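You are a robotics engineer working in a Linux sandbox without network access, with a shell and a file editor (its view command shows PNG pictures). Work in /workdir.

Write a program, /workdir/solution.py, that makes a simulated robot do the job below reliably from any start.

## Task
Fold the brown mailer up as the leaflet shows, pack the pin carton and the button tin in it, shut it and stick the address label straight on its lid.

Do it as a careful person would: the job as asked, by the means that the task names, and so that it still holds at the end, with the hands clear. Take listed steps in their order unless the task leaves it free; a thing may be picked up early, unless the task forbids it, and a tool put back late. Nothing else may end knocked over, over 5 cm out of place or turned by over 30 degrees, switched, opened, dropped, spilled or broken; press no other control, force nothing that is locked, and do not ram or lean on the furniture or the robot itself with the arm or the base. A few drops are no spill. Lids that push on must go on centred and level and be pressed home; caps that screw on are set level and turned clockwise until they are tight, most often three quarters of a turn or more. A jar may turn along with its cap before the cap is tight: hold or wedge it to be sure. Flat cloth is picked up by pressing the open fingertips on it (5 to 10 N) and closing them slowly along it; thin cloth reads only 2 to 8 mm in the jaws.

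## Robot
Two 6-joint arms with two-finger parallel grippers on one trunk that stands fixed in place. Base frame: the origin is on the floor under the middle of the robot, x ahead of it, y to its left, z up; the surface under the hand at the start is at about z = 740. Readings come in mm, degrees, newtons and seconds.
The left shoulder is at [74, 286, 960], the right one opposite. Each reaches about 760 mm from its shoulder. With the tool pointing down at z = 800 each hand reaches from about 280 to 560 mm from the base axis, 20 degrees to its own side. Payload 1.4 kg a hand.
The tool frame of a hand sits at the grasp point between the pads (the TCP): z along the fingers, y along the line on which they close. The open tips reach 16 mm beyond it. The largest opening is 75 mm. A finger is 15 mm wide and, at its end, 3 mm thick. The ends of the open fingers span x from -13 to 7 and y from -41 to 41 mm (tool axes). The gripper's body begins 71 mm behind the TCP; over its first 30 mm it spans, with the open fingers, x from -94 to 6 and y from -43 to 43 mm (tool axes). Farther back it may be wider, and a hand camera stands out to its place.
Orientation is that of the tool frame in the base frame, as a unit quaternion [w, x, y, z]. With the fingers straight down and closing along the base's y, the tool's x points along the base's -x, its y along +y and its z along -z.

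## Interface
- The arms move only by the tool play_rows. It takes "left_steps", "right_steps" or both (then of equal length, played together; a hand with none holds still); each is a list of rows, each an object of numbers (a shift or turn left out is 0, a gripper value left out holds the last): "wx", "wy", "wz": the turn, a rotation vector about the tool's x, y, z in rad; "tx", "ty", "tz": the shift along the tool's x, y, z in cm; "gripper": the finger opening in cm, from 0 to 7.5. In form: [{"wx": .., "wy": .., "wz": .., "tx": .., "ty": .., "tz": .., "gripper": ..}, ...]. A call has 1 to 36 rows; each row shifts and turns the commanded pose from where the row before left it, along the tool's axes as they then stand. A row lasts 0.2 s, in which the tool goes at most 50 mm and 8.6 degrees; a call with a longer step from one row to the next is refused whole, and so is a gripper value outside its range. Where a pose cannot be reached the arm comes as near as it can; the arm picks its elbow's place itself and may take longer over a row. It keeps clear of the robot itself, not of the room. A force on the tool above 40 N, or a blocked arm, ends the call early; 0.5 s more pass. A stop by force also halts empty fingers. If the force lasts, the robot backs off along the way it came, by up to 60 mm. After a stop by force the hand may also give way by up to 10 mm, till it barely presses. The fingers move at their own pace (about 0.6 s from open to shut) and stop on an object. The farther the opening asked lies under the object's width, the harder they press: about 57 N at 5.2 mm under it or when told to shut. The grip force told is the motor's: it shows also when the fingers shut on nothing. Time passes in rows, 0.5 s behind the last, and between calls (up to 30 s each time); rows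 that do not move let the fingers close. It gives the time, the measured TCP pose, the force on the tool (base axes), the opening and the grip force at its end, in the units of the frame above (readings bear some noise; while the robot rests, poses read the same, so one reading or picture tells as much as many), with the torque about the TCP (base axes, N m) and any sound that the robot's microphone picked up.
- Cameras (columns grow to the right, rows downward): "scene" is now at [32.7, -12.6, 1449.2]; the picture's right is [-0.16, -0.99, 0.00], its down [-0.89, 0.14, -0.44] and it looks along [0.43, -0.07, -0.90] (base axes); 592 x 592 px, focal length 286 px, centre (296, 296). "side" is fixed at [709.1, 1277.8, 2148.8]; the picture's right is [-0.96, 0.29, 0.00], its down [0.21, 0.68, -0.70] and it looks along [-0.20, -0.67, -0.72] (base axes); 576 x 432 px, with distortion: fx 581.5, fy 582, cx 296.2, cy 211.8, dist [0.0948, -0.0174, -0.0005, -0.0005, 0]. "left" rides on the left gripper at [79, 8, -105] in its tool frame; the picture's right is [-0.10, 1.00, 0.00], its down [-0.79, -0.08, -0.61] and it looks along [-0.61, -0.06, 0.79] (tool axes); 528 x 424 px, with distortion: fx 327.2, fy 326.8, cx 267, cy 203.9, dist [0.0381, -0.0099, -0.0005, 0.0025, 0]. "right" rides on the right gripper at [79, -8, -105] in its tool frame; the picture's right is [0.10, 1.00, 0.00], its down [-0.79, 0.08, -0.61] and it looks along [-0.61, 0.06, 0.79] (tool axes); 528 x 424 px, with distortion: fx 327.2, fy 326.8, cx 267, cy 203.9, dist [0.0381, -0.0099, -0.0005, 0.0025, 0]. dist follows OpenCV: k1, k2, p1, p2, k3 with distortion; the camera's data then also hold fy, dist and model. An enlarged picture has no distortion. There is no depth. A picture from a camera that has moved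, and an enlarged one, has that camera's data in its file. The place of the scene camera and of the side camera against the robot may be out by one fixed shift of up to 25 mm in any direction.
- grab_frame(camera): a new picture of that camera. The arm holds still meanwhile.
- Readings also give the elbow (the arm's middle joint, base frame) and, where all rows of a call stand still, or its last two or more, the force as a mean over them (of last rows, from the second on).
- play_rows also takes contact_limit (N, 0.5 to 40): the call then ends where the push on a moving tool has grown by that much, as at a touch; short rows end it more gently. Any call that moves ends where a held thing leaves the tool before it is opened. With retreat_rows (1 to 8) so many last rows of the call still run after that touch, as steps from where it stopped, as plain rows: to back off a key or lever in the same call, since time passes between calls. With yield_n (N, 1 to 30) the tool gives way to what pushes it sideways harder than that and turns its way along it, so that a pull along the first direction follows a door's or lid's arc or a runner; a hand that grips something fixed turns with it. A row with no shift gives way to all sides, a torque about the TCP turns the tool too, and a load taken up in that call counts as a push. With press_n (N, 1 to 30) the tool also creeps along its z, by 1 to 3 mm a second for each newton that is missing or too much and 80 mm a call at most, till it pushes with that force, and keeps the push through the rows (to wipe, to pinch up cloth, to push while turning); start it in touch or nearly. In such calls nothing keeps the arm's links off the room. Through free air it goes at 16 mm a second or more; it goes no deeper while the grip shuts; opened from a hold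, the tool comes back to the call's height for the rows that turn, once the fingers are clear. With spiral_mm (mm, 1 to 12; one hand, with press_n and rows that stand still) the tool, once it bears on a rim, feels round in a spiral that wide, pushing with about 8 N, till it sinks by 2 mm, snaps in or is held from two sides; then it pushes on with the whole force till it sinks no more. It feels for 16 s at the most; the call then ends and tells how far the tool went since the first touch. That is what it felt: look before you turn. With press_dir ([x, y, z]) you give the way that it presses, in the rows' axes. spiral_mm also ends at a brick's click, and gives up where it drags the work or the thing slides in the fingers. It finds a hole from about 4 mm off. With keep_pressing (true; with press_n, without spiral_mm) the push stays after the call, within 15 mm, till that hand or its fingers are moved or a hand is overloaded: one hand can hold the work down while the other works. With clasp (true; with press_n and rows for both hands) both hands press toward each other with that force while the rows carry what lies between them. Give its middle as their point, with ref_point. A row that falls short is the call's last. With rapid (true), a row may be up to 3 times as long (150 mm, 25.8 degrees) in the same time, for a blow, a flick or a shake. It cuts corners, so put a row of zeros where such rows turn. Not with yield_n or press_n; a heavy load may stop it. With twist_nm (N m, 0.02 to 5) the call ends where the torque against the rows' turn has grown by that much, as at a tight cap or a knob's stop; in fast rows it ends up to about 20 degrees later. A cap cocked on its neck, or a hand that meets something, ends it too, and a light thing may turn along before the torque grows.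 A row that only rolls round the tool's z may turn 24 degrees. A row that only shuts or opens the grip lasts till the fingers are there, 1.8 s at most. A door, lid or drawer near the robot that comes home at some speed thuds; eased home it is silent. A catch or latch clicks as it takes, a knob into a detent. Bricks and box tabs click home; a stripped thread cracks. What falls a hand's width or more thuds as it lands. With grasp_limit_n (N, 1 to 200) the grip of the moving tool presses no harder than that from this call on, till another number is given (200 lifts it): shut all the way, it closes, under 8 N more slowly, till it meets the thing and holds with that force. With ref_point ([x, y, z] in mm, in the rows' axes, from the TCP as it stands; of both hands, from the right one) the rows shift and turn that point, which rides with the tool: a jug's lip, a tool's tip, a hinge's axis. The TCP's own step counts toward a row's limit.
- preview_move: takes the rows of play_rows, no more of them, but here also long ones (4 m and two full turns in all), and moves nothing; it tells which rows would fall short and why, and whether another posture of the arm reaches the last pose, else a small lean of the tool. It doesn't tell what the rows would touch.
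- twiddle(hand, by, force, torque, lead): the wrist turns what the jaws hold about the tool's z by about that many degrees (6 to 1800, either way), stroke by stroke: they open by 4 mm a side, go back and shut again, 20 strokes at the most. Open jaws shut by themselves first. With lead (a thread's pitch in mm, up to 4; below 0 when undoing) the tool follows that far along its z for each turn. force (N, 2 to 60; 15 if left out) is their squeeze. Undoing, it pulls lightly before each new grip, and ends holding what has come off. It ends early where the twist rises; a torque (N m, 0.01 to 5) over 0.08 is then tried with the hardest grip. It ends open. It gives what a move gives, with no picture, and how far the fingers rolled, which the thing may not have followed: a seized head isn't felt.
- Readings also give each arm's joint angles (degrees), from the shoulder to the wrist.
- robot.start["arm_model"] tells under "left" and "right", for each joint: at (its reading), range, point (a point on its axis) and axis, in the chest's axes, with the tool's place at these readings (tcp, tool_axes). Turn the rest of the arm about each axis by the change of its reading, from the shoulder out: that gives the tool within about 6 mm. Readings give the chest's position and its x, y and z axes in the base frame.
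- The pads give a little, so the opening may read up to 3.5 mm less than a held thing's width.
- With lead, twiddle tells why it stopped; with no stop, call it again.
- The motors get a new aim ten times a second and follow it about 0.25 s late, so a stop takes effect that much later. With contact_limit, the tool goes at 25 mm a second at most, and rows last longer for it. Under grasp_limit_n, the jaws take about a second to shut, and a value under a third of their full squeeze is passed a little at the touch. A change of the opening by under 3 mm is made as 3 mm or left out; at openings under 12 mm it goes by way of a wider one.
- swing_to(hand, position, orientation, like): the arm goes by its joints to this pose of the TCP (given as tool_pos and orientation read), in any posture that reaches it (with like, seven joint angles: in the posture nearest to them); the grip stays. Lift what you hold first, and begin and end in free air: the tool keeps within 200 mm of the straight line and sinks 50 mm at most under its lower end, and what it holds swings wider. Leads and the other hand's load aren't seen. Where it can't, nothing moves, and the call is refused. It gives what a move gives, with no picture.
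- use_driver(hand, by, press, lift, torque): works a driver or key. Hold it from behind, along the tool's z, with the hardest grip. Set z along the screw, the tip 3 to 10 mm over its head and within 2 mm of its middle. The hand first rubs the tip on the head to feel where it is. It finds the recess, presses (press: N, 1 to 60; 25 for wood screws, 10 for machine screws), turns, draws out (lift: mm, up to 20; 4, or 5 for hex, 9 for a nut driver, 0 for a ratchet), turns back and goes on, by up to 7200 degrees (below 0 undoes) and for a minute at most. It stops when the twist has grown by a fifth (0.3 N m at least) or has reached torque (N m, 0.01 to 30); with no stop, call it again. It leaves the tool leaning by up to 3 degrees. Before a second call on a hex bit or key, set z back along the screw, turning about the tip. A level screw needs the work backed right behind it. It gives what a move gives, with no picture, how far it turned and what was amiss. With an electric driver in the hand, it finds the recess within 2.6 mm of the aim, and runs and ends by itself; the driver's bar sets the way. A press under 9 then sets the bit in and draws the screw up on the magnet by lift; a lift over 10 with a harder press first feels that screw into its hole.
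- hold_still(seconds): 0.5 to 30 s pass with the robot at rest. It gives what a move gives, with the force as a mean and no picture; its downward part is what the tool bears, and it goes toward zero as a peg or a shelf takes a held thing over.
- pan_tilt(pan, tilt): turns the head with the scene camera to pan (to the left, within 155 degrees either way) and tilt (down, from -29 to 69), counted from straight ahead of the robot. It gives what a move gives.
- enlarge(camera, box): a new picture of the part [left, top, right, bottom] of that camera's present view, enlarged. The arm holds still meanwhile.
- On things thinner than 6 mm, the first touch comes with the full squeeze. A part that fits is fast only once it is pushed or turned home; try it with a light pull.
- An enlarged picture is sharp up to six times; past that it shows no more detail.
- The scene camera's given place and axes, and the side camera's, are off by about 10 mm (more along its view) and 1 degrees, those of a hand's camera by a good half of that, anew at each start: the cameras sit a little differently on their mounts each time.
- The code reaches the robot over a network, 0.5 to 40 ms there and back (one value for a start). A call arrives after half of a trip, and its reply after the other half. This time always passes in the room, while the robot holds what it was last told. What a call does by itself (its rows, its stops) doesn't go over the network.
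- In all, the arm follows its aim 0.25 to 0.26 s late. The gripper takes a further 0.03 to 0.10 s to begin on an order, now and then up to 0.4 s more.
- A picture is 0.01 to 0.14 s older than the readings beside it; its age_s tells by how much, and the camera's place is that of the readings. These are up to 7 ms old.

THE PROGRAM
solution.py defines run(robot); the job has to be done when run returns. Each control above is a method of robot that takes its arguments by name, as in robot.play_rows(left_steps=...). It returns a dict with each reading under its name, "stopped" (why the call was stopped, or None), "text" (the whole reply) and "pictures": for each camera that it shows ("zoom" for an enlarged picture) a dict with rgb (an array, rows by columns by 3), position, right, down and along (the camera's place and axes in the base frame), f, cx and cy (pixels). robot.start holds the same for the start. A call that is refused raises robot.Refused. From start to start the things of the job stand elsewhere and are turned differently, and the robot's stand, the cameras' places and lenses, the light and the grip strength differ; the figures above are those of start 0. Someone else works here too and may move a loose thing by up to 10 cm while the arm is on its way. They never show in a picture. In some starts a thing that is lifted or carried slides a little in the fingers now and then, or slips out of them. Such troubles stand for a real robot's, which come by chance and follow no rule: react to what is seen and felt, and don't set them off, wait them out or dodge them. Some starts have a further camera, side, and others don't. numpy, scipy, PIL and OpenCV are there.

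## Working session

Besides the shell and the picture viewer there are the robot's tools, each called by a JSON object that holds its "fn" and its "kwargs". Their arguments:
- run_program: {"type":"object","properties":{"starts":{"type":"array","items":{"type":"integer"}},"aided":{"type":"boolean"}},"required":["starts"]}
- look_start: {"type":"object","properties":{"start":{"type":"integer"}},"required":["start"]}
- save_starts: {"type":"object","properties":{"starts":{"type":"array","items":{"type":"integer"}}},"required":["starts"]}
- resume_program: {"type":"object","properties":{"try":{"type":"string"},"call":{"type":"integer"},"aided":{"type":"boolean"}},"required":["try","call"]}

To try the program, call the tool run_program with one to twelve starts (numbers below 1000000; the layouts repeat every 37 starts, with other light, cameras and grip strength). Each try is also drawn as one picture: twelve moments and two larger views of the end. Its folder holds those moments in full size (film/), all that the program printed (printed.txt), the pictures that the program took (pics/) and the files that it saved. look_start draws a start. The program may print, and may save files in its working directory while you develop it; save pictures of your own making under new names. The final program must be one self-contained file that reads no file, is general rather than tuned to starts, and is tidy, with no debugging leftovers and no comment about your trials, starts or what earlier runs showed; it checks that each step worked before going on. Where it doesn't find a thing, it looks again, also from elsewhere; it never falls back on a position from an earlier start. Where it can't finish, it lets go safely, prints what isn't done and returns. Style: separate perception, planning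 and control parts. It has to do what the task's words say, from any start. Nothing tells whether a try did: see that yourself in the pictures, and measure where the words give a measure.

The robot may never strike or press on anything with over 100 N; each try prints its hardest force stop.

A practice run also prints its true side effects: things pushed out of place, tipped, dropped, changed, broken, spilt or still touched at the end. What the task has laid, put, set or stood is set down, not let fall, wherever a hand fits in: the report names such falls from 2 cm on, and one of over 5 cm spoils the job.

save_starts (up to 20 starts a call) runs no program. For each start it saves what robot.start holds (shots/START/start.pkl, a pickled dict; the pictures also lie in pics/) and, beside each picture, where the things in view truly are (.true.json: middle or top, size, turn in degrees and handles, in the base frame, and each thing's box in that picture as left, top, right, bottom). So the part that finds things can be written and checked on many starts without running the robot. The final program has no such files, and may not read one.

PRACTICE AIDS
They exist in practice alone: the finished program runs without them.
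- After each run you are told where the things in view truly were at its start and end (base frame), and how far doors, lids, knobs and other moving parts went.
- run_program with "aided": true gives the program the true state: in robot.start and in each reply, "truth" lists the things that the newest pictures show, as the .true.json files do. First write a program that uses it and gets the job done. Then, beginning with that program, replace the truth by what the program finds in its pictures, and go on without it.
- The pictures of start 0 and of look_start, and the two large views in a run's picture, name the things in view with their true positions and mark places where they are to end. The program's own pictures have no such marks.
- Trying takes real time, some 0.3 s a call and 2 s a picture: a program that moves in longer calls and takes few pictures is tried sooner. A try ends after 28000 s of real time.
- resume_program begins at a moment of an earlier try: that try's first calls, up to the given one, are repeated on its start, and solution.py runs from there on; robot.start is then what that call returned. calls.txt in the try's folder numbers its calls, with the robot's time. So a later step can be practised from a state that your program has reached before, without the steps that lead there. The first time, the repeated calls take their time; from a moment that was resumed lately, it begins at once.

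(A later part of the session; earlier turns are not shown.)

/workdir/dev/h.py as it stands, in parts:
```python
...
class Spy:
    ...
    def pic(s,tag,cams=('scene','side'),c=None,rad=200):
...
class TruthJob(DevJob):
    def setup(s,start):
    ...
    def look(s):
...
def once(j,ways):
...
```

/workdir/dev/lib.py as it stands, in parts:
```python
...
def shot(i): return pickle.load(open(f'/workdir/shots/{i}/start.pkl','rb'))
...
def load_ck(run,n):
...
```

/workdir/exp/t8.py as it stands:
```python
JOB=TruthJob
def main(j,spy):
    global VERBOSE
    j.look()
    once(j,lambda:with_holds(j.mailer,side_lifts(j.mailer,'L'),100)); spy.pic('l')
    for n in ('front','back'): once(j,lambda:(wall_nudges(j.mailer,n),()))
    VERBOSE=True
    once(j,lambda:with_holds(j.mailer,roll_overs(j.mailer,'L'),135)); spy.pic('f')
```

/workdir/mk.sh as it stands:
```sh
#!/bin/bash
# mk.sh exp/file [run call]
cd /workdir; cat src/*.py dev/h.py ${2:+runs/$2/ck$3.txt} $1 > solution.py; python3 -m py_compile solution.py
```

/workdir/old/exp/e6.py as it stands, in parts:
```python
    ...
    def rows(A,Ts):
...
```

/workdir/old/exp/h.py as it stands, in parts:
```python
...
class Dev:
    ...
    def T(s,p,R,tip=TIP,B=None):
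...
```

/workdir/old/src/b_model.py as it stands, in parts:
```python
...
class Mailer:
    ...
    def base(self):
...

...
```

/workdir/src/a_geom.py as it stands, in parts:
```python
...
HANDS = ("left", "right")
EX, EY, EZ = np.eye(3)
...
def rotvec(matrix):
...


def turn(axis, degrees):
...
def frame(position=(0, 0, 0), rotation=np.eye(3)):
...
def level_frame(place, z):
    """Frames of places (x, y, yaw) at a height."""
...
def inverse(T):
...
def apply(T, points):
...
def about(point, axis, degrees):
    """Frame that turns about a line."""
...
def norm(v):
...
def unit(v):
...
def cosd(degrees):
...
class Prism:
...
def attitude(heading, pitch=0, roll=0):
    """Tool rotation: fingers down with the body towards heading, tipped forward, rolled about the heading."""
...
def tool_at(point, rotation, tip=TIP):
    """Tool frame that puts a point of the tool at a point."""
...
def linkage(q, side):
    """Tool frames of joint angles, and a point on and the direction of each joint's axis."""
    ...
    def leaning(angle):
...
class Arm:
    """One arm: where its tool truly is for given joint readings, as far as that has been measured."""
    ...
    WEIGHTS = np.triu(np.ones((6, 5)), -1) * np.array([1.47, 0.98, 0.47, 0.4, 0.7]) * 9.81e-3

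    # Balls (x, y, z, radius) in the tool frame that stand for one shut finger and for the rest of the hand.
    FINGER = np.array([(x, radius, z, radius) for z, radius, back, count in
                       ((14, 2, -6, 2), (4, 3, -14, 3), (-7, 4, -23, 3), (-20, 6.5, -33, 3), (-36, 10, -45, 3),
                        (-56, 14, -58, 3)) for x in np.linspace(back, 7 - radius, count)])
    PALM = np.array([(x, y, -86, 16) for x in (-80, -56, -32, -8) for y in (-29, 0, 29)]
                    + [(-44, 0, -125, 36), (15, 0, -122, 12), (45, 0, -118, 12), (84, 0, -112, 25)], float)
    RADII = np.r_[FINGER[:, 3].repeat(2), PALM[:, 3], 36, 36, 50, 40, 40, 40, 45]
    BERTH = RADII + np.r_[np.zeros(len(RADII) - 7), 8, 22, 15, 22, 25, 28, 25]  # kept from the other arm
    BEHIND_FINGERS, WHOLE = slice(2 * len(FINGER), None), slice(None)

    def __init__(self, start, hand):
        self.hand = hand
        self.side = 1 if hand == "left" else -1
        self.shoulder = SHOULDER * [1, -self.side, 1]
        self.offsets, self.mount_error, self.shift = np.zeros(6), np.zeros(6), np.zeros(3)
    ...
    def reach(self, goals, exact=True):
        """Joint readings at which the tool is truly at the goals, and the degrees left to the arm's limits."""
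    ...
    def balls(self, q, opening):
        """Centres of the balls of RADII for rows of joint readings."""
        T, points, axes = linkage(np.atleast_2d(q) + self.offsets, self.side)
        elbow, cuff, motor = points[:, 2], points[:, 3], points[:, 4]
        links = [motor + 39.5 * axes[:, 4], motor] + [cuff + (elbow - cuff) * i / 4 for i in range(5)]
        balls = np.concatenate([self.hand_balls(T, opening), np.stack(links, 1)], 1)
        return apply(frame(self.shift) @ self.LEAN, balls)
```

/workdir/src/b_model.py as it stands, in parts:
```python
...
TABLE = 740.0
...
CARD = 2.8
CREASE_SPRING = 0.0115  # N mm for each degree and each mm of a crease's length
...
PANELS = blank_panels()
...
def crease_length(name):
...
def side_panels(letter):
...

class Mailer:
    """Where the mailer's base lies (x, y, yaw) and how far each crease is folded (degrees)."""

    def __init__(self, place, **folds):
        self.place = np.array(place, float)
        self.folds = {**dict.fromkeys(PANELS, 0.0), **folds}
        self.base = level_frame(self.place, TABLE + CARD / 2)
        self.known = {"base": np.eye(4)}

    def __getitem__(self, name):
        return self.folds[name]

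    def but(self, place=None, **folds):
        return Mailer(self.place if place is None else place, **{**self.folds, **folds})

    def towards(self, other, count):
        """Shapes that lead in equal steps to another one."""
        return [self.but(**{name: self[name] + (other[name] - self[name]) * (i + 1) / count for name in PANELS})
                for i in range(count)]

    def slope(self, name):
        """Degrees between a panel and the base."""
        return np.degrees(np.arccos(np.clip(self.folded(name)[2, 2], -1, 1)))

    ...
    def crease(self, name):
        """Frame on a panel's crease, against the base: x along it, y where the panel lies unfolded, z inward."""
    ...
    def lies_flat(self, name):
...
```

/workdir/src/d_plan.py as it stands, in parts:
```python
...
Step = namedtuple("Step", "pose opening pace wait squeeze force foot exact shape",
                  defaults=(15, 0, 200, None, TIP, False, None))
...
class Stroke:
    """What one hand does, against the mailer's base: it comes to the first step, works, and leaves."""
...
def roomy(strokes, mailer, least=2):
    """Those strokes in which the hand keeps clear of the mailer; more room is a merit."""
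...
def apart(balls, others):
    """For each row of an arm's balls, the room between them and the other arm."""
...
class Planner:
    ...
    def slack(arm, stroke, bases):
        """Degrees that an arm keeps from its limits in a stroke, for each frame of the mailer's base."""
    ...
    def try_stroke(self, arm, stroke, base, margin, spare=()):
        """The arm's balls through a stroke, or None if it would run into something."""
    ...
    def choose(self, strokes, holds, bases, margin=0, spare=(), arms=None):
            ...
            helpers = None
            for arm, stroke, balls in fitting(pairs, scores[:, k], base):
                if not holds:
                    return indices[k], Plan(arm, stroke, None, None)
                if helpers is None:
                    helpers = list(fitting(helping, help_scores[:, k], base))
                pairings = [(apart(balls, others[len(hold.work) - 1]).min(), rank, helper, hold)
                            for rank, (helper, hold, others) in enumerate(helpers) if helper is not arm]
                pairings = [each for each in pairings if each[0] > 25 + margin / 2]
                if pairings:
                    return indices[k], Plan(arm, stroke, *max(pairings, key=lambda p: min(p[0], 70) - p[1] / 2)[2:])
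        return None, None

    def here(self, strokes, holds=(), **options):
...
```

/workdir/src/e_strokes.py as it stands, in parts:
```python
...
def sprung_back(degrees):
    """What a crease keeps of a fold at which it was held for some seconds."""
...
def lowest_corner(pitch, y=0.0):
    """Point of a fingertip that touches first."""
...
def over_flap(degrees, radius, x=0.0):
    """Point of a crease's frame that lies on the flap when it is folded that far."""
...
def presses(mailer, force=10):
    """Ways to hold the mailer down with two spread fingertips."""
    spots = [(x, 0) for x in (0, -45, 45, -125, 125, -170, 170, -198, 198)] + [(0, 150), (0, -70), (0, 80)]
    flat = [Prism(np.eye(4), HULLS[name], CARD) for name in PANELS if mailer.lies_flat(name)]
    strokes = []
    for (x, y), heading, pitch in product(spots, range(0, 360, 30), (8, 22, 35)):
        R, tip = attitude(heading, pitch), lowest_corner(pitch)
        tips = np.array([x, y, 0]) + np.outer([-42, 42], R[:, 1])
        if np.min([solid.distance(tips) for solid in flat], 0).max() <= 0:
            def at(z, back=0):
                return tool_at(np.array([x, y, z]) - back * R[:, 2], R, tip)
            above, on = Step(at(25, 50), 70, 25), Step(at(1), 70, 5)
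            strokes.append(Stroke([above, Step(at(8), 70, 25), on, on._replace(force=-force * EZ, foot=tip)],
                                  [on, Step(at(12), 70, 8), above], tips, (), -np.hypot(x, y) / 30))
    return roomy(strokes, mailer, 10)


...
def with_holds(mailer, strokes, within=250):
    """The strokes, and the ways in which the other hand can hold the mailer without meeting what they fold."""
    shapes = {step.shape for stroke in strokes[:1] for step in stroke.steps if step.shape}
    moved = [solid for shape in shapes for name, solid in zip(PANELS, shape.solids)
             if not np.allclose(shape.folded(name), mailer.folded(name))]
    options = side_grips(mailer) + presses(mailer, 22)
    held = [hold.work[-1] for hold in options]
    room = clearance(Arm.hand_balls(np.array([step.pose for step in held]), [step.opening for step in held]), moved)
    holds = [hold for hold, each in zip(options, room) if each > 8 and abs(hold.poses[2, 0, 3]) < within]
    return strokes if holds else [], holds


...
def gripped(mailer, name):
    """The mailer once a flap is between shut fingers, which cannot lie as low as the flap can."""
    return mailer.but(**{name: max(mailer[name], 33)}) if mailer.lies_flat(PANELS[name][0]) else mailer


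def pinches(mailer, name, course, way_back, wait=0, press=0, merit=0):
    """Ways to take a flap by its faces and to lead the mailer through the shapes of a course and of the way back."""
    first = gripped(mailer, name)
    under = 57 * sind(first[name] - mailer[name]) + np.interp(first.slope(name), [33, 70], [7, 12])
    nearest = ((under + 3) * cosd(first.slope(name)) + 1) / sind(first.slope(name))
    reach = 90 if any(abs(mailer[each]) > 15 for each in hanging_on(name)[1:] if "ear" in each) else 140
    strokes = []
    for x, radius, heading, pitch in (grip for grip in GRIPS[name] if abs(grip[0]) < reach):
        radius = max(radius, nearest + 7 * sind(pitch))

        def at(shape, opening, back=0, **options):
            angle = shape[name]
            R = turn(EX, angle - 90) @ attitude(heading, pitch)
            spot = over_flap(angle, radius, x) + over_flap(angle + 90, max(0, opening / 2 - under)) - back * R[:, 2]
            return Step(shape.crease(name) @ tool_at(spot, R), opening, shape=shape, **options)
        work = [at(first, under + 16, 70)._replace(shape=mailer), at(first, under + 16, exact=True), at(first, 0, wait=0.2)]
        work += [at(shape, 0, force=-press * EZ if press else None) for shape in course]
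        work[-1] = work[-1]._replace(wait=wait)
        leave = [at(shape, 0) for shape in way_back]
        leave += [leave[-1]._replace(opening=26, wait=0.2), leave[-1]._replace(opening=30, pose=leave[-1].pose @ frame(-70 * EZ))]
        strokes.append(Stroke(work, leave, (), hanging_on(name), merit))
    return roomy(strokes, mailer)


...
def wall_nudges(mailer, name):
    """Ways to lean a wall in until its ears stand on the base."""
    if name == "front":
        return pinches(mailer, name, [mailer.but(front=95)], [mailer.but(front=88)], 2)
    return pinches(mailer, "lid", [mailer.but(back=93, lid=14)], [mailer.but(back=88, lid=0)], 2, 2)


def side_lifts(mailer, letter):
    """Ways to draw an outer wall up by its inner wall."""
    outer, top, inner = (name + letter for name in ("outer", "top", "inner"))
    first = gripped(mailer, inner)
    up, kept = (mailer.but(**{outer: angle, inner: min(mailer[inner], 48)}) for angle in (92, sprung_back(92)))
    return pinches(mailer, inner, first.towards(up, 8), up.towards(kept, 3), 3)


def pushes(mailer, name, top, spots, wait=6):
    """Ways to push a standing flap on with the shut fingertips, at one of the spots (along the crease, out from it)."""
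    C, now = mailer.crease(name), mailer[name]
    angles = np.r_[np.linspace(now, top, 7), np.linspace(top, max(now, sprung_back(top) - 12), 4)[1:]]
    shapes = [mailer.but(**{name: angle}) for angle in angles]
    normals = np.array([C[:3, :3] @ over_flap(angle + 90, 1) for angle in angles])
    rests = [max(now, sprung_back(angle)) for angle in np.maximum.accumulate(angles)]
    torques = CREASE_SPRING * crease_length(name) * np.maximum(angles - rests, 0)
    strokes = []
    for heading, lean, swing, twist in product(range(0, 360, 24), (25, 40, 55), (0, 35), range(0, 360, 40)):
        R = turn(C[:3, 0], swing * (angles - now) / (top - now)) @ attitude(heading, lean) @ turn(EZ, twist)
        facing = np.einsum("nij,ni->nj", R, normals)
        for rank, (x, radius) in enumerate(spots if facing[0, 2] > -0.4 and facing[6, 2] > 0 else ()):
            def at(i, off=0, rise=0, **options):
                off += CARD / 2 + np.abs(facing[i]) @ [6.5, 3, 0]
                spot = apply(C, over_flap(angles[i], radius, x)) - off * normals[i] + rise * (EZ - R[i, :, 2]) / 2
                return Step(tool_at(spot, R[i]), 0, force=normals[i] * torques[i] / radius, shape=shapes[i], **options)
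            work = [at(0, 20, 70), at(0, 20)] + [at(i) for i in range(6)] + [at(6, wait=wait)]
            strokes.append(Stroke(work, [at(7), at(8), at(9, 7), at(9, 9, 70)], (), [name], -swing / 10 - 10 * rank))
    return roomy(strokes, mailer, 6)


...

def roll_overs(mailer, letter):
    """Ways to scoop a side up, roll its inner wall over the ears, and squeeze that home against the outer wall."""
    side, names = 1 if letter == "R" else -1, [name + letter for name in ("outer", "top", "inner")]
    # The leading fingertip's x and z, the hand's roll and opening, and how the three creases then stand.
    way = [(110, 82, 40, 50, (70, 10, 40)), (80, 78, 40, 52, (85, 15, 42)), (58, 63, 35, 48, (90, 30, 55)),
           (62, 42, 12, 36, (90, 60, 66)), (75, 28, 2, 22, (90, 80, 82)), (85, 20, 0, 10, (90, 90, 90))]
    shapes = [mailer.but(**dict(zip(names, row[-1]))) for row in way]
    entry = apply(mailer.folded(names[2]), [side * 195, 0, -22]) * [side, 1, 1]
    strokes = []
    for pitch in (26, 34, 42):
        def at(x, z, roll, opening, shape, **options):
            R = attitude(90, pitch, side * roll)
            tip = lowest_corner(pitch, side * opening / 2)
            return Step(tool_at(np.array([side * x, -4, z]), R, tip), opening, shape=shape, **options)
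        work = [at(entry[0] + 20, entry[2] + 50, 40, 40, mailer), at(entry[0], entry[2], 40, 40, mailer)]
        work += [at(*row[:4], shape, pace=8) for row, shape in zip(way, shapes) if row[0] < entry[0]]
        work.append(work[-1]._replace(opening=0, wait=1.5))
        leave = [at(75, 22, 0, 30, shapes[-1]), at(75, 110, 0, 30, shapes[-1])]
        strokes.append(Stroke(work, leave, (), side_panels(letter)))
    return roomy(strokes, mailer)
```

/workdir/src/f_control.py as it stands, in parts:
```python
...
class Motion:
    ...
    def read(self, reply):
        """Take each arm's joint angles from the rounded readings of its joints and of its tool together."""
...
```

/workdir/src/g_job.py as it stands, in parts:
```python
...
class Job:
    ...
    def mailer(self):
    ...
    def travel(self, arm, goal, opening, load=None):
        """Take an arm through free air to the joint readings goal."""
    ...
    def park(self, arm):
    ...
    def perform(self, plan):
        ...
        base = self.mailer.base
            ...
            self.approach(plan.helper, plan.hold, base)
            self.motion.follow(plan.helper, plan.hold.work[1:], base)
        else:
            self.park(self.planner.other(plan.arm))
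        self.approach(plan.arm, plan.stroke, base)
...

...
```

```bash
cd /workdir && python3 - <<'E'
s=open('src/e_strokes.py').read()
a=s.index('def pushes'); b=s.index('def roll_overs')
s=s[:a]+'''def pushes(mailer, name, course, way_back, spots, wait):
    """Ways to push a flap through a course with the shut fingertips, at one of the spots (along its crease, out)."""
    shapes, top = [mailer] + course + way_back, len(course)
    creases, angles = np.array([shape.crease(name) for shape in shapes]), np.array([shape[name] for shape in shapes])
    normals = np.array([C[:3, :3] @ over_flap(angle + 90, 1) for C, angle in zip(creases, angles)])
    rests = [max(angles[0], sprung_back(angle)) for angle in np.maximum.accumulate(angles)]
    torques = CREASE_SPRING * crease_length(name) * np.maximum(angles - rests, 0)
    shares, strokes = (angles - angles[0]) / (angles[top] - angles[0]), []
    for heading, lean, swing, twist in product(range(0, 360, 24), (25, 40, 55), (0, 35), range(0, 360, 40)):
        R = turn(creases[0, :3, 0], swing * shares) @ attitude(heading, lean) @ turn(EZ, twist)
        facing = np.einsum("nij,ni->nj", R, normals)
        for rank, (x, radius) in enumerate(spots if facing[0, 2] > -0.4 and facing[top, 2] > 0 else ()):
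            def at(i, off=0, rise=0, **options):
                off += CARD / 2 + np.abs(facing[i]) @ [6.5, 3, 0]
                spot = apply(creases[i], over_flap(angles[i], radius, x)) - off * normals[i] + rise * (EZ - R[i, :, 2]) / 2
                return Step(tool_at(spot, R[i]), 0, force=normals[i] * torques[i] / radius, shape=shapes[i], **options)
            work = [at(0, 20, 70), at(0, 20)] + [at(i) for i in range(top)] + [at(top, wait=wait)]
            leave = [at(i) for i in range(top + 1, len(shapes) - 1)] + [at(-1, 7), at(-1, 9, 70)]
            strokes.append(Stroke(work, leave, (), [name], -swing / 10 - 10 * rank))
    return roomy(strokes, mailer, 6)


def ear_pushes(mailer, name, top):
    """An ear is best pushed low down, where that does not bend its wall back."""
    folded, kept = mailer.but(**{name: top}), mailer.but(**{name: sprung_back(top) - 12})
    spots = [(height * np.sign(mailer.crease(name)[2, 0]), 37) for height in (-12, 4)]
    return pushes(mailer, name, mailer.towards(folded, 6), folded.towards(kept, 3), spots, 6)


'''+s[b:]
s=s.replace('''    return pinches(mailer, "lid", [mailer.but(back=93, lid=14)], [mailer.but(back=88, lid=0)], 2, 2)''','''    leaning = mailer.but(back=93, lid=mailer["lid"] + 14, tuck=mailer["tuck"] + 4)
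    return pushes(mailer, "tuck", mailer.towards(leaning, 3), leaning.towards(mailer.but(back=82), 2), [(-30, 34), (30, 34)], 3)''')
s=s.replace('''for (x, y), heading, pitch in product(spots, range(0, 360, 30), (8, 22, 35)):
        R, tip = attitude(heading, pitch), lowest_corner(pitch)
        tips = np.array([x, y, 0]) + np.outer([-42, 42], R[:, 1])''','''for (x, y), heading, pitch in product(spots, range(0, 360, 30), (8, 20, 28, 36)):
        R, tip, opening = attitude(heading, pitch), lowest_corner(pitch), 50 if abs(x) == 45 else 70
        tips = np.array([x, y, 0]) + np.outer([-1, 1], R[:, 1]) * (opening / 2 + 7)''')
s=s.replace("Step(at(25, 50), 70, 25), Step(at(1), 70, 5)","Step(at(25, 50), opening, 25), Step(at(1), opening, 5)").replace("Step(at(8), 70, 25)","Step(at(8), opening, 25)").replace("Step(at(12), 70, 8)","Step(at(12), opening, 8)").replace("return roomy(strokes, mailer, 10)","return roomy(strokes, mailer, 6)").replace("presses(mailer, 22)","presses(mailer, 15)")
open('src/e_strokes.py','w').write(s)
E
cat > /tmp/a.py <<'E'
exec(open('/workdir/dev/lib.py').read())
d=load_ck('057_start28',199); P=d['planner']; W=d['world']; m=W.mailer
chk(P,*with_holds(m,side_lifts(m,'L'),100))
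m=W.mailer=m.but(outerL=48)
chk(P,wall_nudges(m,'front'));chk(P,wall_nudges(m,'back'))
m=W.mailer=m.but(front=84,back=84)
chk(P,*with_holds(m,roll_overs(m,'L'),100));chk(P,*with_holds(m,roll_overs(m,'L')))
E
cat >> dev/lib.py <<'E'
def chk(P,S,H=()): p=P.here(S,H); print(len(S),len(H),P.here(S) is not None,p and (p.arm.hand,p.stroke.poses[2][:3,2]),p and p.hold and p.hold.poses[2][:3,2:].T.ravel()); return p
E
python3 /tmp/a.py;  ./mk.sh exp/t8.py 057_start28 199
```

```text
2 9 True None None
13 0 True ('left', array([ 0.4,  0.2, -0.9])) None
788 0 True ('right', array([-0.8,  0.2, -0.6])) None
3 4 True ('left', array([ 0.5,  0.6, -0.6])) [-0.5  0.  -0.9 46.8 -0.  18.2]
3 36 True ('left', array([ 0.5,  0.6, -0.6])) [ -0.3   0.5  -0.8 172.1  -3.6  17.8]
```

```bash
cd /workdir && sed -i 's/inner: min(mailer\[inner\], 48)/inner: 12/' src/e_strokes.py && python3 /tmp/a.py | head -1; sed -i 's/,135))/,100))/' exp/t8.py; ./mk.sh exp/t8.py 057_start28 199
```

```text
4 16 True None None
```

```bash
cd /workdir && cat >> dev/lib.py <<'E'
def pairs(P,S,H):
    b=P.world.mailer.base
    def fit(X): return [(a,s,P.try_stroke(a,s,b,0)) for a in P.arms for s in X if P.slack(a,s,b[None])[0]>2.5 and P.try_stroke(a,s,b,0) is not None]
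    out=[]
    for (a,s,B),(h,t,O) in product(fit(S),fit(H)):
        if a is not h:
            D=norm(B[:,:,None]-O[len(t.work)-1])-Arm.BERTH[:,None]-Arm.BERTH
            out.append((D.min().round(),np.unravel_index(D.argmin(),D.shape),a.hand,s.poses[2][:3,2],t.poses[2][:3,2:].T.ravel()))
    for o in sorted(out,key=lambda o:-o[0])[:4]: print(o)
E
cat > /tmp/a.py <<'E'
exec(open('/workdir/dev/lib.py').read())
d=load_ck('057_start28',199); P=d['planner']; W=d['world']; m=W.mailer
pairs(P,*with_holds(m,side_lifts(m,'L'),100))
m=W.mailer=m.but(front=84,back=84,outerL=48)
pairs(P,*with_holds(m,roll_overs(m,'L'),100))
E
python3 /tmp/a.py
```

```text
(-11.0, (10, 50, 52), 'left', array([ 0.5,  0.7, -0.5]), array([-0.5,  0. , -0.9, 46.8, -0. , 18.2]))
(-15.0, (10, 51, 52), 'left', array([ 0.7,  0.4, -0.6]), array([-0.5,  0. , -0.9, 46.8, -0. , 18.2]))
(-21.0, (10, 51, 51), 'left', array([ 0.7,  0.4, -0.6]), array([-0.2,  0.4, -0.9, 45.9, -1.5, 18.2]))
(-21.0, (10, 50, 52), 'left', array([ 0.5,  0.7, -0.5]), array([-0.2,  0.4, -0.9, 45.9, -1.5, 18.2]))
(39.0, (9, 50, 52), 'left', array([ 0.5,  0.7, -0.6]), array([-0.5,  0. , -0.9, 46.8, -0. , 18.2]))
(29.0, (7, 50, 51), 'left', array([ 0.5,  0.6, -0.6]), array([-0.5,  0. , -0.9, 46.8, -0. , 18.2]))
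(22.0, (7, 50, 51), 'left', array([ 0.6,  0.4, -0.7]), array([-0.5,  0. , -0.9, 46.8, -0. , 18.2]))
(14.0, (9, 50, 52), 'left', array([ 0.5,  0.7, -0.6]), array([-0.3,  0. , -0.9, 44.4,  0. , 18.3]))
```

```bash
cd /workdir && cat > /tmp/a.py <<'E'
exec(open('/workdir/dev/lib.py').read())
d=load_ck('057_start28',199); P=d['planner']; W=d['world']; m=W.mailer
S,H=with_holds(m,side_lifts(m,'L'),100)
for s in S: print(s.poses[10][:3,2:].T.ravel(), apply(inverse(m.base),P.arms[0].balls(P.arms[0].reach(m.base@s.poses[10])[0],0)[0][49:53]).ravel(), {k:v for k,v in s.steps[10].shape.folds.items() if k[-1]=='L'})
for s in H:
    if s.poses[2][0,3]>40: print(s.poses[2][:3,2:].T.ravel(), apply(inverse(m.base),P.arms[1].balls(P.arms[1].reach(m.base@s.poses[2])[0],0)[0][49:53]).ravel())
E
python3 /tmp/a.py
```

```text
[ -0.3   0.   -1.  -78.5   0.  111.1] [-49.9 -84.7 224.8   6.8 108.4 267.7 -14.6  75.7 273.1 -30.1  51.  351.7] {'outerL': 92.0, 'topL': 1.0, 'innerL': 12.0, 'back_earL': 82.7, 'front_earL': 88.5, 'wingL': 0.0}
[ -0.2   0.4  -0.9 -78.9  -6.8 109.7] [ -61.4 -129.4  177.5   13.2   22.   296.   -11.2   -7.9  287.4  -45.2  -50.6  351. ] {'outerL': 92.0, 'topL': 1.0, 'innerL': 12.0, 'back_earL': 82.7, 'front_earL': 88.5, 'wingL': 0.0}
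[ -0.2   0.7  -0.7 -79.7 -11.3 106.6] [ -73.5 -148.4  129.4    6.3  -49.   294.4  -17.6  -73.5  274.7  -66.8 -125.   319.1] {'outerL': 92.0, 'topL': 1.0, 'innerL': 12.0, 'back_earL': 82.7, 'front_earL': 88.5, 'wingL': 0.0}
[ -0.3   0.   -1.  -78.5   0.  111.1] [-50.2  83.4 225.7  13.4  15.1 264.6 -11.4 -14.9 270.9 -28.3 -36.3 350.2] {'outerL': 92.0, 'topL': 1.0, 'innerL': 12.0, 'back_earL': 82.7, 'front_earL': 88.5, 'wingL': 0.0}
[ 0.2  0.4 -0.9 44.1 -1.5 18.2] [ -20.4 -109.5   82.4   24.2  -35.2  191.1   -0.3   -5.3  199.1   33.   -47.3  263.6]
[ 0.3  0.5 -0.8 42.9 -3.6 17.8] [ -25.3 -117.4   63.7   11.5  -57.1  183.5  -14.5  -28.7  192.5   22.3  -70.1  255.5]
[-0.2  0.3 -0.9 44.7  0.6 18.3] [102.1 -99.3  98.6  52.1 -12.7 195.2  31.2  17.7 209.3  66.5 -34.9 264.3]
[-0.2  0.4 -0.9 45.9 -1.5 18.2] [ 107.8 -109.3   81.2   65.1  -35.2  190.8   45.3   -6.8  209.9   84.9  -65.   255.6]
[-0.3  0.2 -0.9 44.4  0.3 18.3] [144.7 -56.7  98.8  57.6  -7.2 195.2  36.9  23.9 208.1  70.3 -27.8 265.1]
[-0.1  0.  -1.  40.8  0.  17.7] [138.6   1.1 121.8  20.1   0.2 194.6  -3.4  31.6 198.5  23.9  -6.2 268.2]
[-0.3  0.  -0.9 44.4  0.  18.3] [160.3   1.5  99.4  59.6   0.2 195.2  38.7  32.7 203.5  67.3 -13.2 267.6]
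[-0.5  0.  -0.9 46.8 -0.  18.2] [172.    1.8  82.1  85.6   0.3 191.   66.8  33.3 201.7  95.  -17.5 262.3]
```

```bash
cd /workdir && sed -i 's/links = \[motor + 39.5 \* axes\[:, 4\], motor\]/links = [motor - 39.5 * self.side * axes[:, 4], motor]/' src/a_geom.py && cat > /tmp/a.py <<'E'
exec(open('/workdir/dev/lib.py').read())
d=load_ck('057_start28',199); P=d['planner']; W=d['world']; m=W.mailer
pairs(P,*with_holds(m,side_lifts(m,'L'),100))
m=W.mailer=m.but(front=84,back=84,outerL=48)
pairs(P,*with_holds(m,roll_overs(m,'L'),100))
E
python3 /tmp/a.py
```

```text
(3.0, (10, 51, 52), 'left', array([ 0.5,  0.7, -0.5]), array([-0.5,  0. , -0.9, 46.8, -0. , 18.2]))
(-15.0, (10, 51, 52), 'left', array([ 0.7,  0.4, -0.6]), array([-0.5,  0. , -0.9, 46.8, -0. , 18.2]))
(-19.0, (10, 51, 52), 'left', array([ 0.5,  0.7, -0.5]), array([-0.2,  0.4, -0.9, 45.9, -1.5, 18.2]))
(-19.0, (10, 51, 52), 'left', array([ 0.5,  0.7, -0.5]), array([-0.3,  0. , -0.9, 44.4,  0. , 18.3]))
(46.0, (7, 37, 36), 'left', array([ 0.5,  0.7, -0.6]), array([-0.5,  0. , -0.9, 46.8, -0. , 18.2]))
(39.0, (7, 51, 51), 'left', array([ 0.5,  0.6, -0.6]), array([-0.5,  0. , -0.9, 46.8, -0. , 18.2]))
(29.0, (7, 51, 51), 'left', array([ 0.6,  0.4, -0.7]), array([-0.5,  0. , -0.9, 46.8, -0. , 18.2]))
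(29.0, (7, 37, 36), 'left', array([ 0.5,  0.7, -0.6]), array([-0.3,  0. , -0.9, 44.4,  0. , 18.3]))
```

```bash
cd /workdir && cat > exp/t9.py <<'E'
JOB=TruthJob
def main(j,spy):
    j.setup(28); L,R=j.arms; j.park(R); rng=np.random.default_rng(1); out=[]
    def rnd(arm,lo,hi):
        while 1:
            T=frame(rng.uniform(lo,hi),attitude(rng.uniform(0,360),rng.uniform(0,50))@turn(EZ,rng.uniform(0,360)))
            q,s=arm.reach(T)
            if s>8: return q
    for a in range(10):
        j.travel(L,rnd(L,[400,-40,820],[520,100,840]),50); O=L.balls(L.aim,50)[0]; n=0
        while n<30:
            g=rnd(R,[330,-100,800],[560,120,900]); Q=np.linspace(R.aim,g,140); d=apart(R.balls(Q,75),O)
            if d.min()>-45: continue
            k=np.argmax(d<45); idx=np.r_[np.linspace(0,k,7)[1:].astype(int),np.arange(k+1,min(140,k+31))]
            P=linkage(Q[idx],-1)[0]; prev=j.motion.command['right']; rows=[]
            for T in P:
                s=inverse(prev)@T; prev=T; rows.append(dict(zip(("wx","wy","wz","tx","ty","tz"),map(float,np.r_[rotvec(s),s[:3,3]/10]))))
            t=spy.r.preview_move(right_steps=rows)['text']; n+=1; out.append((L.q.copy(),Q[idx],t))
    pickle.dump(out,open('prev.pkl','wb'))
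E
./mk.sh exp/t9.py
```

```text
(no output)
```

{"fn": "run_program", "kwargs": {"starts": [28], "aided": true}}

```text
start 28: the program ran to its end; ended at 48 s after 311 calls; force stops 0; side effects: none; picture: runs/058_start28/film.png
truly, at the start (base frame, mm): brown mailer middle [403.0, -1.0, 741.0], turned -98.0 degrees; pin carton middle [676.0, 223.0, 748.0], turned -140.0 degrees; brown mailer inside top [406.0, -2.0, 743.0], turned -98.0 degrees; button tin middle [388.0, 336.0, 748.0], turned 18.0 degrees; address label middle [608.0, -337.0, 815.0], turned -78.0 degrees; brown mailer right front ear middle [307.0, -103.0, 741.0], turned to -0.0 degrees (shut 90.0, open 0.0); brown mailer left front ear middle [337.0, 122.0, 741.0], turned to -0.0 degrees (shut 90.0, open 0.0); brown mailer right outer wall middle [386.0, -123.0, 741.0], turned to -0.0 degrees (shut 90.0, open 0.0); brown mailer left wall top middle [423.0, 152.0, 741.0], turned to 0.0 degrees (shut 90.0, open 0.0); brown mailer left inner wall middle [427.0, 184.0, 741.0], turned to 0.0 degrees (shut 90.0, open 0.0); brown mailer left outer wall middle [419.0, 120.0, 741.0], turned to -0.0 degrees (shut 90.0, open 0.0); brown mailer right wall top middle [382.0, -155.0, 741.0], turned to 0.0 degrees (shut 90.0, open 0.0); brown mailer front wall middle [321.0, 10.0, 741.0], turned to -0.0 degrees (shut 90.0, open 0.0); brown mailer right inner wall middle [378.0, -186.0, 741.0], turned to 0.0 degrees (shut 90.0, open 0.0); brown mailer right back ear middle [468.0, -125.0, 741.0], turned to 0.0 degrees (shut 90.0, open 0.0); brown mailer left back ear middle [498.0, 101.0, 741.0], turned to 0.0 degrees (shut 90.0, open 0.0)
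truly, at the end (base frame, mm): brown mailer middle [403.0, -1.0, 741.0], turned -98.0 degrees; pin carton middle [676.0, 223.0, 748.0], turned -140.0 degrees; brown mailer inside top [406.0, -2.0, 743.0], turned -98.0 degrees; button tin middle [388.0, 336.0, 748.0], turned 18.0 degrees; address label middle [608.0, -337.0, 815.0], turned -78.0 degrees; brown mailer left outer wall middle [419.0, 120.0, 741.0], turned to -0.0 degrees (shut 90.0, open 0.0); brown mailer left wall top middle [423.0, 152.0, 741.0], turned to 0.0 degrees (shut 90.0, open 0.0); brown mailer left front ear middle [337.0, 122.0, 741.0], turned to -0.0 degrees (shut 90.0, open 0.0); brown mailer left back ear middle [498.0, 101.0, 741.0], turned to 0.0 degrees (shut 90.0, open 0.0); brown mailer front wall middle [321.0, 10.0, 741.0], turned to -0.0 degrees (shut 90.0, open 0.0); brown mailer back wall middle [485.0, -12.0, 741.0], turned to -0.0 degrees (shut 90.0, open 0.0); brown mailer left inner wall middle [427.0, 184.0, 741.0], turned to 0.0 degrees (shut 90.0, open 0.0); brown mailer left lid wing middle [580.0, 79.0, 741.0], turned to 0.0 degrees (shut 90.0, open 0.0); brown mailer lid middle [566.0, -23.0, 741.0], turned to -0.0 degrees (shut 90.0, open 0.0); brown mailer right outer wall middle [386.0, -123.0, 741.0], turned to -0.0 degrees (shut 90.0, open 0.0); brown mailer right front ear middle [307.0, -103.0, 741.0], turned to -0.0 degrees (shut 90.0, open 0.0)
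truly, parts that move: brown mailer right front ear turns from 90 (shut) to 0 (open) degrees: -0 at the start, -0 to -0 on the way, -0 at the end; brown mailer left front ear turns from 90 (shut) to 0 (open) degrees: -0 at the start, -0 to -0 on the way, -0 at the end; brown mailer right outer wall turns from 90 (shut) to 0 (open) degrees: -0 at the start, -0 to -0 on the way, -0 at the end; brown mailer left wall top turns from 90 (shut) to 0 (open) degrees: 0 at the start, 0 to 0 on the way, 0 at the end; brown mailer left inner wall turns from 90 (shut) to 0 (open) degrees: 0 at the start, 0 to 0 on the way, 0 at the end; brown mailer left outer wall turns from 90 (shut) to 0 (open) degrees: -0 at the start, -0 to -0 on the way, -0 at the end; brown mailer right wall top turns from 90 (shut) to 0 (open) degrees: 0 at the start, 0 to 0 on the way, 0 at the end; brown mailer front wall turns from 90 (shut) to 0 (open) degrees: -0 at the start, -0 to -0 on the way, -0 at the end
real 80 cpu 7
```

```bash
cd /workdir && cat > /tmp/b.py <<'E'
exec(open('/workdir/dev/lib.py').read())
D=pickle.load(open('runs/058_start28/prev.pkl','rb')); print(D[0][2][:400])
L,R=[Arm(shot(28),h) for h in HANDS]
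import collections; res=collections.defaultdict(list)
nm=lambda i:'fing' if i<34 else 'palm' if i<46 else {46:'j6',47:'brk',48:'brk',49:'cam',50:'wrist',51:'motor',52:'cuff'}.get(i,'fore')
for ql,Q,t in D:
    O=L.balls(ql,50)[0]; m=re.search(r'row (\d+): the arm would meet the other',t)
    k=int(m.group(1))-1 if m else len(Q)
    if k<7: res['early'].append(apart(R.balls(Q[k],75),O)[0]);continue
    B=R.balls(Q[5:k+1],75); X=(norm(B[:,:,None]-O)-Arm.RADII[:,None]-Arm.RADII).min(0); i,j=np.unravel_index(X.argmin(),X.shape)
    res[(tuple(sorted((nm(i),nm(j)))),bool(m))].append(X.min())
for k,v in sorted(res.items(),key=str): print(k,len(v),np.percentile(v,[0,50,90,100]).round())
E
python3 /tmp/b.py
```

```text
right hand would fall short: row 22, 23, 24, 25, 26, 27, 28, 29, 30, 31, 32, 33, 34, 35, 36 (row 22: the arm would meet the other arm; short by 4.0 mm and 0.0 degrees; no clear posture reaches the last pose from here)
(('brk', 'fing'), False) 1 [-7. -7. -7. -7.]
(('brk', 'fing'), True) 1 [1. 1. 1. 1.]
(('brk', 'motor'), True) 1 [14. 14. 14. 14.]
(('brk', 'palm'), True) 1 [-14. -14. -14. -14.]
(('cam', 'cuff'), False) 1 [-20. -20. -20. -20.]
(('cam', 'cuff'), True) 5 [-18. -11.  -9.  -9.]
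(('cam', 'fing'), True) 3 [-30.  -0.   5.   6.]
(('cam', 'j6'), True) 4 [-30. -26. -22. -20.]
(('cam', 'motor'), True) 15 [-31. -13.   2.  23.]
(('cam', 'palm'), True) 1 [-1. -1. -1. -1.]
(('cam', 'wrist'), True) 8 [-28.  -9.  -1.   9.]
(('cuff', 'cuff'), False) 1 [-1. -1. -1. -1.]
(('cuff', 'cuff'), True) 1 [-9. -9. -9. -9.]
(('cuff', 'fore'), True) 4 [-23. -19. -15. -14.]
(('cuff', 'motor'), True) 30 [-5. 14. 21. 23.]
(('cuff', 'palm'), True) 3 [ 8. 21. 31. 34.]
(('fing', 'fing'), True) 18 [-24. -10.   8.  13.]
(('fing', 'j6'), True) 3 [-29. -22. -15. -13.]
(('fing', 'motor'), True) 55 [ 3. 21. 32. 43.]
(('fing', 'palm'), False) 1 [-26. -26. -26. -26.]
(('fing', 'palm'), True) 43 [-28. -11.   9.  17.]
(('fore', 'motor'), True) 1 [16. 16. 16. 16.]
(('j6', 'motor'), True) 3 [11. 13. 15. 16.]
(('j6', 'palm'), True) 2 [-9.  0.  8.  9.]
(('motor', 'motor'), True) 15 [14. 20. 25. 27.]
(('motor', 'palm'), True) 57 [-4. 13. 26. 38.]
(('motor', 'wrist'), True) 7 [13. 15. 19. 20.]
(('palm', 'palm'), True) 15 [-23.   3.  11.  12.]
```

```bash
cd /workdir && cat >> /tmp/b.py <<'E'
print('---')
S=[]
for ql,Q,t in D:
    m=re.search(r'row (\d+): the arm would meet the other',t)
    if m and int(m.group(1))>7: S.append((L.balls(ql,50)[0],R.balls(Q[int(m.group(1))-1],75)[0]))
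S=np.array(S)
def f(p):
    B=S.copy(); w,mo=S[:,:,50],S[:,:,51]; B[:,:,51]=w+unit(mo-w)*p[0]+unit(w-S[:,:,52])*p[1]; r=Arm.RADII.copy(); r[51]=p[2]; r[52]=p[3]; r[34:46]=p[4]; r[49]=p[5]; r[50]=r[46]=p[6]
    return (norm(B[:,0,:,None]-B[:,1,None])-r[:,None]-r).min((1,2))
r=least_squares(f,[55,0,36,50,16,25,36],loss='soft_l1',f_scale=5); print(r.x,np.percentile(r.fun,[0,10,50,90,97,100]))
E
python3 /tmp/b.py | tail -1
```

```text
[66.1  0.1 37.  45.5  9.3  7.8 27.7] [-20.3 -11.1  -0.9   8.5  16.8  23.5]
```

```bash
cd /workdir && python3 - <<'E'
s=open('src/a_geom.py').read()
import re
s=re.sub(r"    BERTH = .*\n","",s)
s=s.replace("36, 36, 50, 40, 40, 40, 45]","36, 42, 50, 45, 50, 50, 50]")
s=s.replace('''        elbow, cuff, motor = points[:, 2], points[:, 3], points[:, 4]
        links = [motor - 39.5 * self.side * axes[:, 4], motor] + [''','''        elbow, cuff, outward = points[:, 2], points[:, 3], self.side * axes[:, 4]
        wrist, motor = points[:, 4] - 39.5 * outward, points[:, 4] + 26 * outward
        links = [wrist, motor] + [''')
open('src/a_geom.py','w').write(s)
E
sed -i 's/BERTH/RADII/g' src/d_plan.py dev/lib.py; sed -i 's/each\[0\] > 25 + margin/each[0] > 18 + margin/' src/d_plan.py; python3 /tmp/a.py
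```

```text
(15.0, (10, 51, 52), 'left', array([ 0.5,  0.7, -0.5]), array([-0.5,  0. , -0.9, 46.8, -0. , 18.2]))
(6.0, (10, 51, 52), 'left', array([ 0.7,  0.4, -0.6]), array([-0.5,  0. , -0.9, 46.8, -0. , 18.2]))
(-0.0, (10, 51, 52), 'left', array([ 0.5,  0.7, -0.5]), array([-0.2,  0.4, -0.9, 45.9, -1.5, 18.2]))
(-8.0, (10, 51, 52), 'left', array([ 0.5,  0.7, -0.5]), array([-0.3,  0. , -0.9, 44.4,  0. , 18.3]))
(-7.0, (10, 29, 51), 'left', array([ 0.5,  0.7, -0.6]), array([ 0.2,  0.4, -0.9, 44.1, -1.5, 18.2]))
(-23.0, (7, 51, 51), 'left', array([ 0.5,  0.6, -0.6]), array([ 0.2,  0.4, -0.9, 44.1, -1.5, 18.2]))
(-32.0, (7, 51, 51), 'left', array([ 0.6,  0.4, -0.7]), array([ 0.2,  0.4, -0.9, 44.1, -1.5, 18.2]))
```

```bash
cd /workdir && python3 - <<'E'
s=open('src/b_model.py').read()
a=s.index('class Mailer'); b=s.index('    def __getitem__')
s=s[:a]+'''class Mailer:
    """Where the mailer lies (x, y, yaw) and how far each crease is folded (degrees).

    Beside the creases, heel is how far the base is tipped to its right, and rear how far to its back.
    """

    def __init__(self, place, **folds):
        self.place = np.array(place, float)
        self.folds = {**dict.fromkeys([*PANELS, "heel", "rear"], 0.0), **folds}
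        self.base = level_frame(self.place, TABLE + CARD / 2)
        self.known = {"base": about(93.3 * np.sign(self["heel"]) * EX, EY, self["heel"]) @ about(54 * EY, -EX, self["rear"])}

'''+s[b:]
s=s.replace("/ count for name in PANELS})","/ count for name in self.folds})").replace("between a panel and the base","between a panel and the table")
open('src/b_model.py','w').write(s)
s=open('src/e_strokes.py').read()
s=s.replace('''    return mailer.but(**{name: max(mailer[name], 33)}) if mailer.lies_flat(PANELS[name][0]) else mailer''','''    return mailer.but(**{name: mailer[name] + max(0, 33 - mailer.slope(name))})''')
s=s.replace("* cosd(first.slope(name)) + 1) / sind","* cosd(first.slope(name)) + 1 - first.crease(name)[2, 3]) / sind")
a=s.index('def side_lifts'); b=s.index('def pushes')
s=s[:a]+'''def front_holds(mailer, held):
    """Ways to hold the mailer in a shape by its front wall."""
    return pinches(mailer, "front", mailer.towards(held, 2), [mailer.but(front=max(mailer["front"], 86))], press=5)


def side_lifts(mailer, letter):
    """Ways to draw an outer wall up by its inner wall, which the other hand tips off the table."""
    outer, inner, far = "outer" + letter, "inner" + letter, "outer" + "LR".replace(letter, "")
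    held = mailer.but(front=91, heel=6 if letter == "L" else -6, **{far: max(mailer[far], 6)})
    up, kept = (held.but(**{outer: angle, inner: 10}) for angle in (90, sprung_back(90)))
    strokes = pinches(held, inner, gripped(held, inner).towards(up, 8), up.towards(kept, 3), 3)
    return strokes, front_holds(mailer, held)


'''+s[b:]
s=s.replace('''    side, names = 1 if letter''','''    holds, mailer = front_holds(mailer, mailer.but(front=91)), mailer.but(front=91)
    side, names = 1 if letter''')
s=s.replace('''side_panels(letter)))
    return roomy(strokes, mailer)''','''side_panels(letter)))
    return roomy(strokes, mailer), holds''')
open('src/e_strokes.py','w').write(s)
s=open('src/g_job.py').read()
s=s.replace('''plan.hold.work[1:], base)
''','''plan.hold.work[1:], base)
            self.world.mailer = plan.hold.work[-1].shape or self.mailer
''')
open('src/g_job.py','w').write(s)
E
cat > exp/t8.py <<'E'
JOB=TruthJob
def main(j,spy):
    global VERBOSE
    j.look()
    once(j,lambda:side_lifts(j.mailer,'R'))
    once(j,lambda:(wall_nudges(j.mailer,'back'),()))
    VERBOSE=True
    once(j,lambda:roll_overs(j.mailer,'R')); spy.pic('f')
E
cat > /tmp/a.py <<'E'
exec(open('/workdir/dev/lib.py').read())
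d=load_ck('057_start28',199); P=d['planner']; W=d['world']; m=W.mailer=W.mailer.but()
X=side_lifts(m,'R');chk(P,*X);pairs(P,*X)
m=W.mailer=m.but(front=84,back=84,outerR=48)
X=roll_overs(m,'R');chk(P,*X);pairs(P,*X)
E
python3 /tmp/a.py;  ./mk.sh exp/t8.py 057_start28 199
```

```text
4 15 True ('right', array([-0.8,  0.4, -0.5])) [  0.7   0.2  -0.7 -11.3 -63.3  42.3]
(31.0, (10, 42, 35), 'right', array([-0.6,  0.7, -0.4]), array([  0.7,   0.2,  -0.7, -11.3, -63.3,  42.3]))
(26.0, (10, 51, 52), 'right', array([-0.6,  0.7, -0.4]), array([  0.4,   0.2,  -0.9, -61.8, -64. ,  45.4]))
(25.0, (10, 51, 51), 'right', array([-0.8,  0.4, -0.5]), array([  0.7,   0.2,  -0.7, -11.3, -63.3,  42.3]))
(14.0, (10, 51, 51), 'right', array([-0.8,  0.4, -0.5]), array([  0.4,   0.2,  -0.9, -61.8, -64. ,  45.4]))
3 12 True ('right', array([-0.6,  0.4, -0.7])) [  0.7   0.1  -0.7 -11.3 -58.5  43.1]
(41.0, (7, 51, 51), 'right', array([-0.5,  0.6, -0.6]), array([  0.7,   0.1,  -0.7, -11.3, -58.5,  43.1]))
(41.0, (9, 51, 51), 'right', array([-0.5,  0.7, -0.6]), array([  0.4,   0.1,  -0.9, -61.8, -58.9,  46.2]))
(40.0, (6, 45, 28), 'right', array([-0.6,  0.4, -0.7]), array([  0.7,   0.1,  -0.7, -11.3, -58.5,  43.1]))
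(40.0, (7, 45, 23), 'right', array([-0.5,  0.7, -0.6]), array([  0.7,   0.1,  -0.7, -11.3, -58.5,  43.1]))
```

{"fn": "resume_program", "kwargs": {"try": "057_start28", "call": 199, "aided": true}}

```text
start 28: the program ran to its end; ended at 766 s after 47 calls; force stops 2, the hardest at 54 N; side effects: none; picture: runs/059_start28/film.png
truly, at the start (base frame, mm): brown mailer middle [403.0, -1.0, 741.0], turned -98.0 degrees; pin carton middle [676.0, 223.0, 748.0], turned -140.0 degrees; brown mailer inside top [406.0, -2.0, 743.0], turned -98.0 degrees; button tin middle [388.0, 336.0, 748.0], turned 18.0 degrees; address label middle [608.0, -337.0, 815.0], turned -78.0 degrees; brown mailer right front ear middle [307.0, -103.0, 741.0], turned to -0.0 degrees (shut 90.0, open 0.0); brown mailer left front ear middle [337.0, 122.0, 741.0], turned to -0.0 degrees (shut 90.0, open 0.0); brown mailer right outer wall middle [386.0, -123.0, 741.0], turned to -0.0 degrees (shut 90.0, open 0.0); brown mailer left wall top middle [423.0, 152.0, 741.0], turned to 0.0 degrees (shut 90.0, open 0.0); brown mailer left inner wall middle [427.0, 184.0, 741.0], turned to 0.0 degrees (shut 90.0, open 0.0); brown mailer left outer wall middle [419.0, 120.0, 741.0], turned to -0.0 degrees (shut 90.0, open 0.0); brown mailer right wall top middle [382.0, -155.0, 741.0], turned to 0.0 degrees (shut 90.0, open 0.0); brown mailer front wall middle [321.0, 10.0, 741.0], turned to -0.0 degrees (shut 90.0, open 0.0); brown mailer right inner wall middle [378.0, -186.0, 741.0], turned to 0.0 degrees (shut 90.0, open 0.0); brown mailer right back ear middle [468.0, -125.0, 741.0], turned to 0.0 degrees (shut 90.0, open 0.0); brown mailer left back ear middle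 [498.0, 101.0, 741.0], turned to 0.0 degrees (shut 90.0, open 0.0)
truly, at the end (base frame, mm): brown mailer middle [400.0, 1.0, 741.0], turned -88.0 degrees; pin carton middle [676.0, 223.0, 748.0], turned -140.0 degrees; brown mailer inside top [404.0, 1.0, 743.0], turned -88.0 degrees; button tin middle [388.0, 336.0, 748.0], turned 18.0 degrees; address label middle [608.0, -337.0, 815.0], turned -78.0 degrees; brown mailer left front ear middle [363.0, 90.0, 772.0], turned to 88.3 degrees (shut 90.0, open 0.0); brown mailer front wall middle [343.0, -1.0, 770.0], turned to 82.8 degrees (shut 90.0, open 0.0); brown mailer left back ear middle [431.0, 95.0, 772.0], turned to 82.6 degrees (shut 90.0, open 0.0); brown mailer left outer wall middle [396.0, 124.0, 742.0], turned to 0.7 degrees (shut 90.0, open 0.0); brown mailer left lid wing middle [465.0, 107.0, 852.0], turned to -0.0 degrees (shut 90.0, open 0.0); brown mailer lid middle [469.0, 4.0, 851.0], turned to 0.9 degrees (shut 90.0, open 0.0); brown mailer left wall top middle [395.0, 156.0, 742.0], turned to 1.0 degrees (shut 90.0, open 0.0); brown mailer back wall middle [458.0, 3.0, 770.0], turned to 82.1 degrees (shut 90.0, open 0.0); brown mailer left inner wall middle [394.0, 180.0, 762.0], turned to 42.7 degrees (shut 90.0, open 0.0); brown mailer right front ear middle [370.0, -92.0, 772.0], turned to 84.3 degrees (shut 90.0, open 0.0); brown mailer tuck flap middle [477.0, 4.0, 928.0], turned to 1.4 degrees (shut 90.0, open 0.0)
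truly, parts that move: brown mailer right front ear turns from 90 (shut) to 0 (open) degrees: -0 at the start, -0 to 118.4 on the way, 84.3 at the end; brown mailer left front ear turns from 90 (shut) to 0 (open) degrees: -0 at the start, -0.9 to 150.1 on the way, 88.3 at the end; brown mailer right outer wall turns from 90 (shut) to 0 (open) degrees: -0 at the start, -2.6 to 0.4 on the way, 0.1 at the end; brown mailer left wall top turns from 90 (shut) to 0 (open) degrees: 0 at the start, 0 to 1.1 on the way, 1 at the end; brown mailer left inner wall turns from 90 (shut) to 0 (open) degrees: 0 at the start, 0 to 42.8 on the way, 42.7 at the end; brown mailer left outer wall turns from 90 (shut) to 0 (open) degrees: -0 at the start, -0 to 4.6 on the way, 0.7 at the end; brown mailer right wall top turns from 90 (shut) to 0 (open) degrees: 0 at the start, -0.4 to 0.2 on the way, 0.1 at the end; brown mailer front wall turns from 90 (shut) to 0 (open) degrees: -0 at the start, -0 to 90.8 on the way, 82.8 at the end
#200 t=0 [430.  -3. -90.] front=78 back=72 beR=83 feR=84 iL=43 beL=83 feL=88 
  do right z=[-0.8  0.4 -0.5] at=[249. -36.  86.] n=16 hold [-11. -63.  42.] cpu=1
#218 t=694 [429.   1. -89.] front=84 back=72 beR=83 feR=84 iL=43 beL=83 feL=88 
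  do right z=[-0.8  0.2 -0.6] at=[ 11. 131. 244.] n=9  cpu=5
#223 t=720 [396.   7. -88.] front=84 back=85 beR=83 feR=84 iL=43 beL=83 feL=88 
  do right z=[-0.6  0.4 -0.7] at=[242.  -5.  29.] n=11 hold [-11. -59.  43.] cpu=5
    229 l tip=[ -1. -56.  31.] e=[-1. -1. -1.] F=[ 1.  1. -4.] w=27/0 B=[0. 0.],0,0 
    230 l tip=[ -0. -57.  31.] e=[-2. -1. -1.] F=[1. 2. 0.] w=2/55 B=[-1. -1.],0,0 
    231 l tip=[ -2. -56.  31.] e=[9. 4. 8.] F=[-3. -3.  6.] w=2/55 B=[-1. -1.],1,0 front=87
    232 l tip=[ -2. -54.  31.] e=[9. 4. 8.] F=[-1. -2.  5.] w=2/55 B=[-1. -1.],1,0 front=90
   ! 233 ['stopped in row 17 (right hand): the force on the tool passed its limit at 40 N (the readings are from after the stop); the commanded pose is now the measured one']
   ! 235 ['stopped in row 3 (right hand): the force on the tool passed its limit at 54 N (the readings are from after the stop); the commanded pose is now the measured one']
    235 r tip=[242.  -6.  15.] e=[0. 0. 0.] F=[ 6. -3.  9.] w=40/0 B=[-1. -2.],1,0 
    236 r tip=[89.  3. 27.] e=[-2.  0.  2.] F=[ 3. -3.  2.] w=30/0 B=[-1. -2.],1,0 feR=118
    237 r tip=[ 91.  -0. 112.] e=[-0. -2. -1.] F=[ 1. -0. -2.] w=30/0 B=[-1. -2.],1,0 feR=84
    239 l tip=[ -3. -57.  38.] e=[6. 3. 6.] F=[ 1.  3. -3.] w=2/54 B=[7. 4.],1,3 front=83
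    240 l tip=[  2. -53.  41.] e=[8. 7. 9.] F=[-1. -1. -0.] w=26/0 B=[6. 4.],0,0 back=82
    241 l tip=[-50. -58.  86.] e=[5. 5. 5.] F=[ 3.  3. -2.] w=30/0 B=[6. 4.],0,0 
#242 t=766 [400.   1. -88.] front=83 back=82 beR=83 feR=84 iL=43 beL=83 feL=88 
real 164 cpu 5
```

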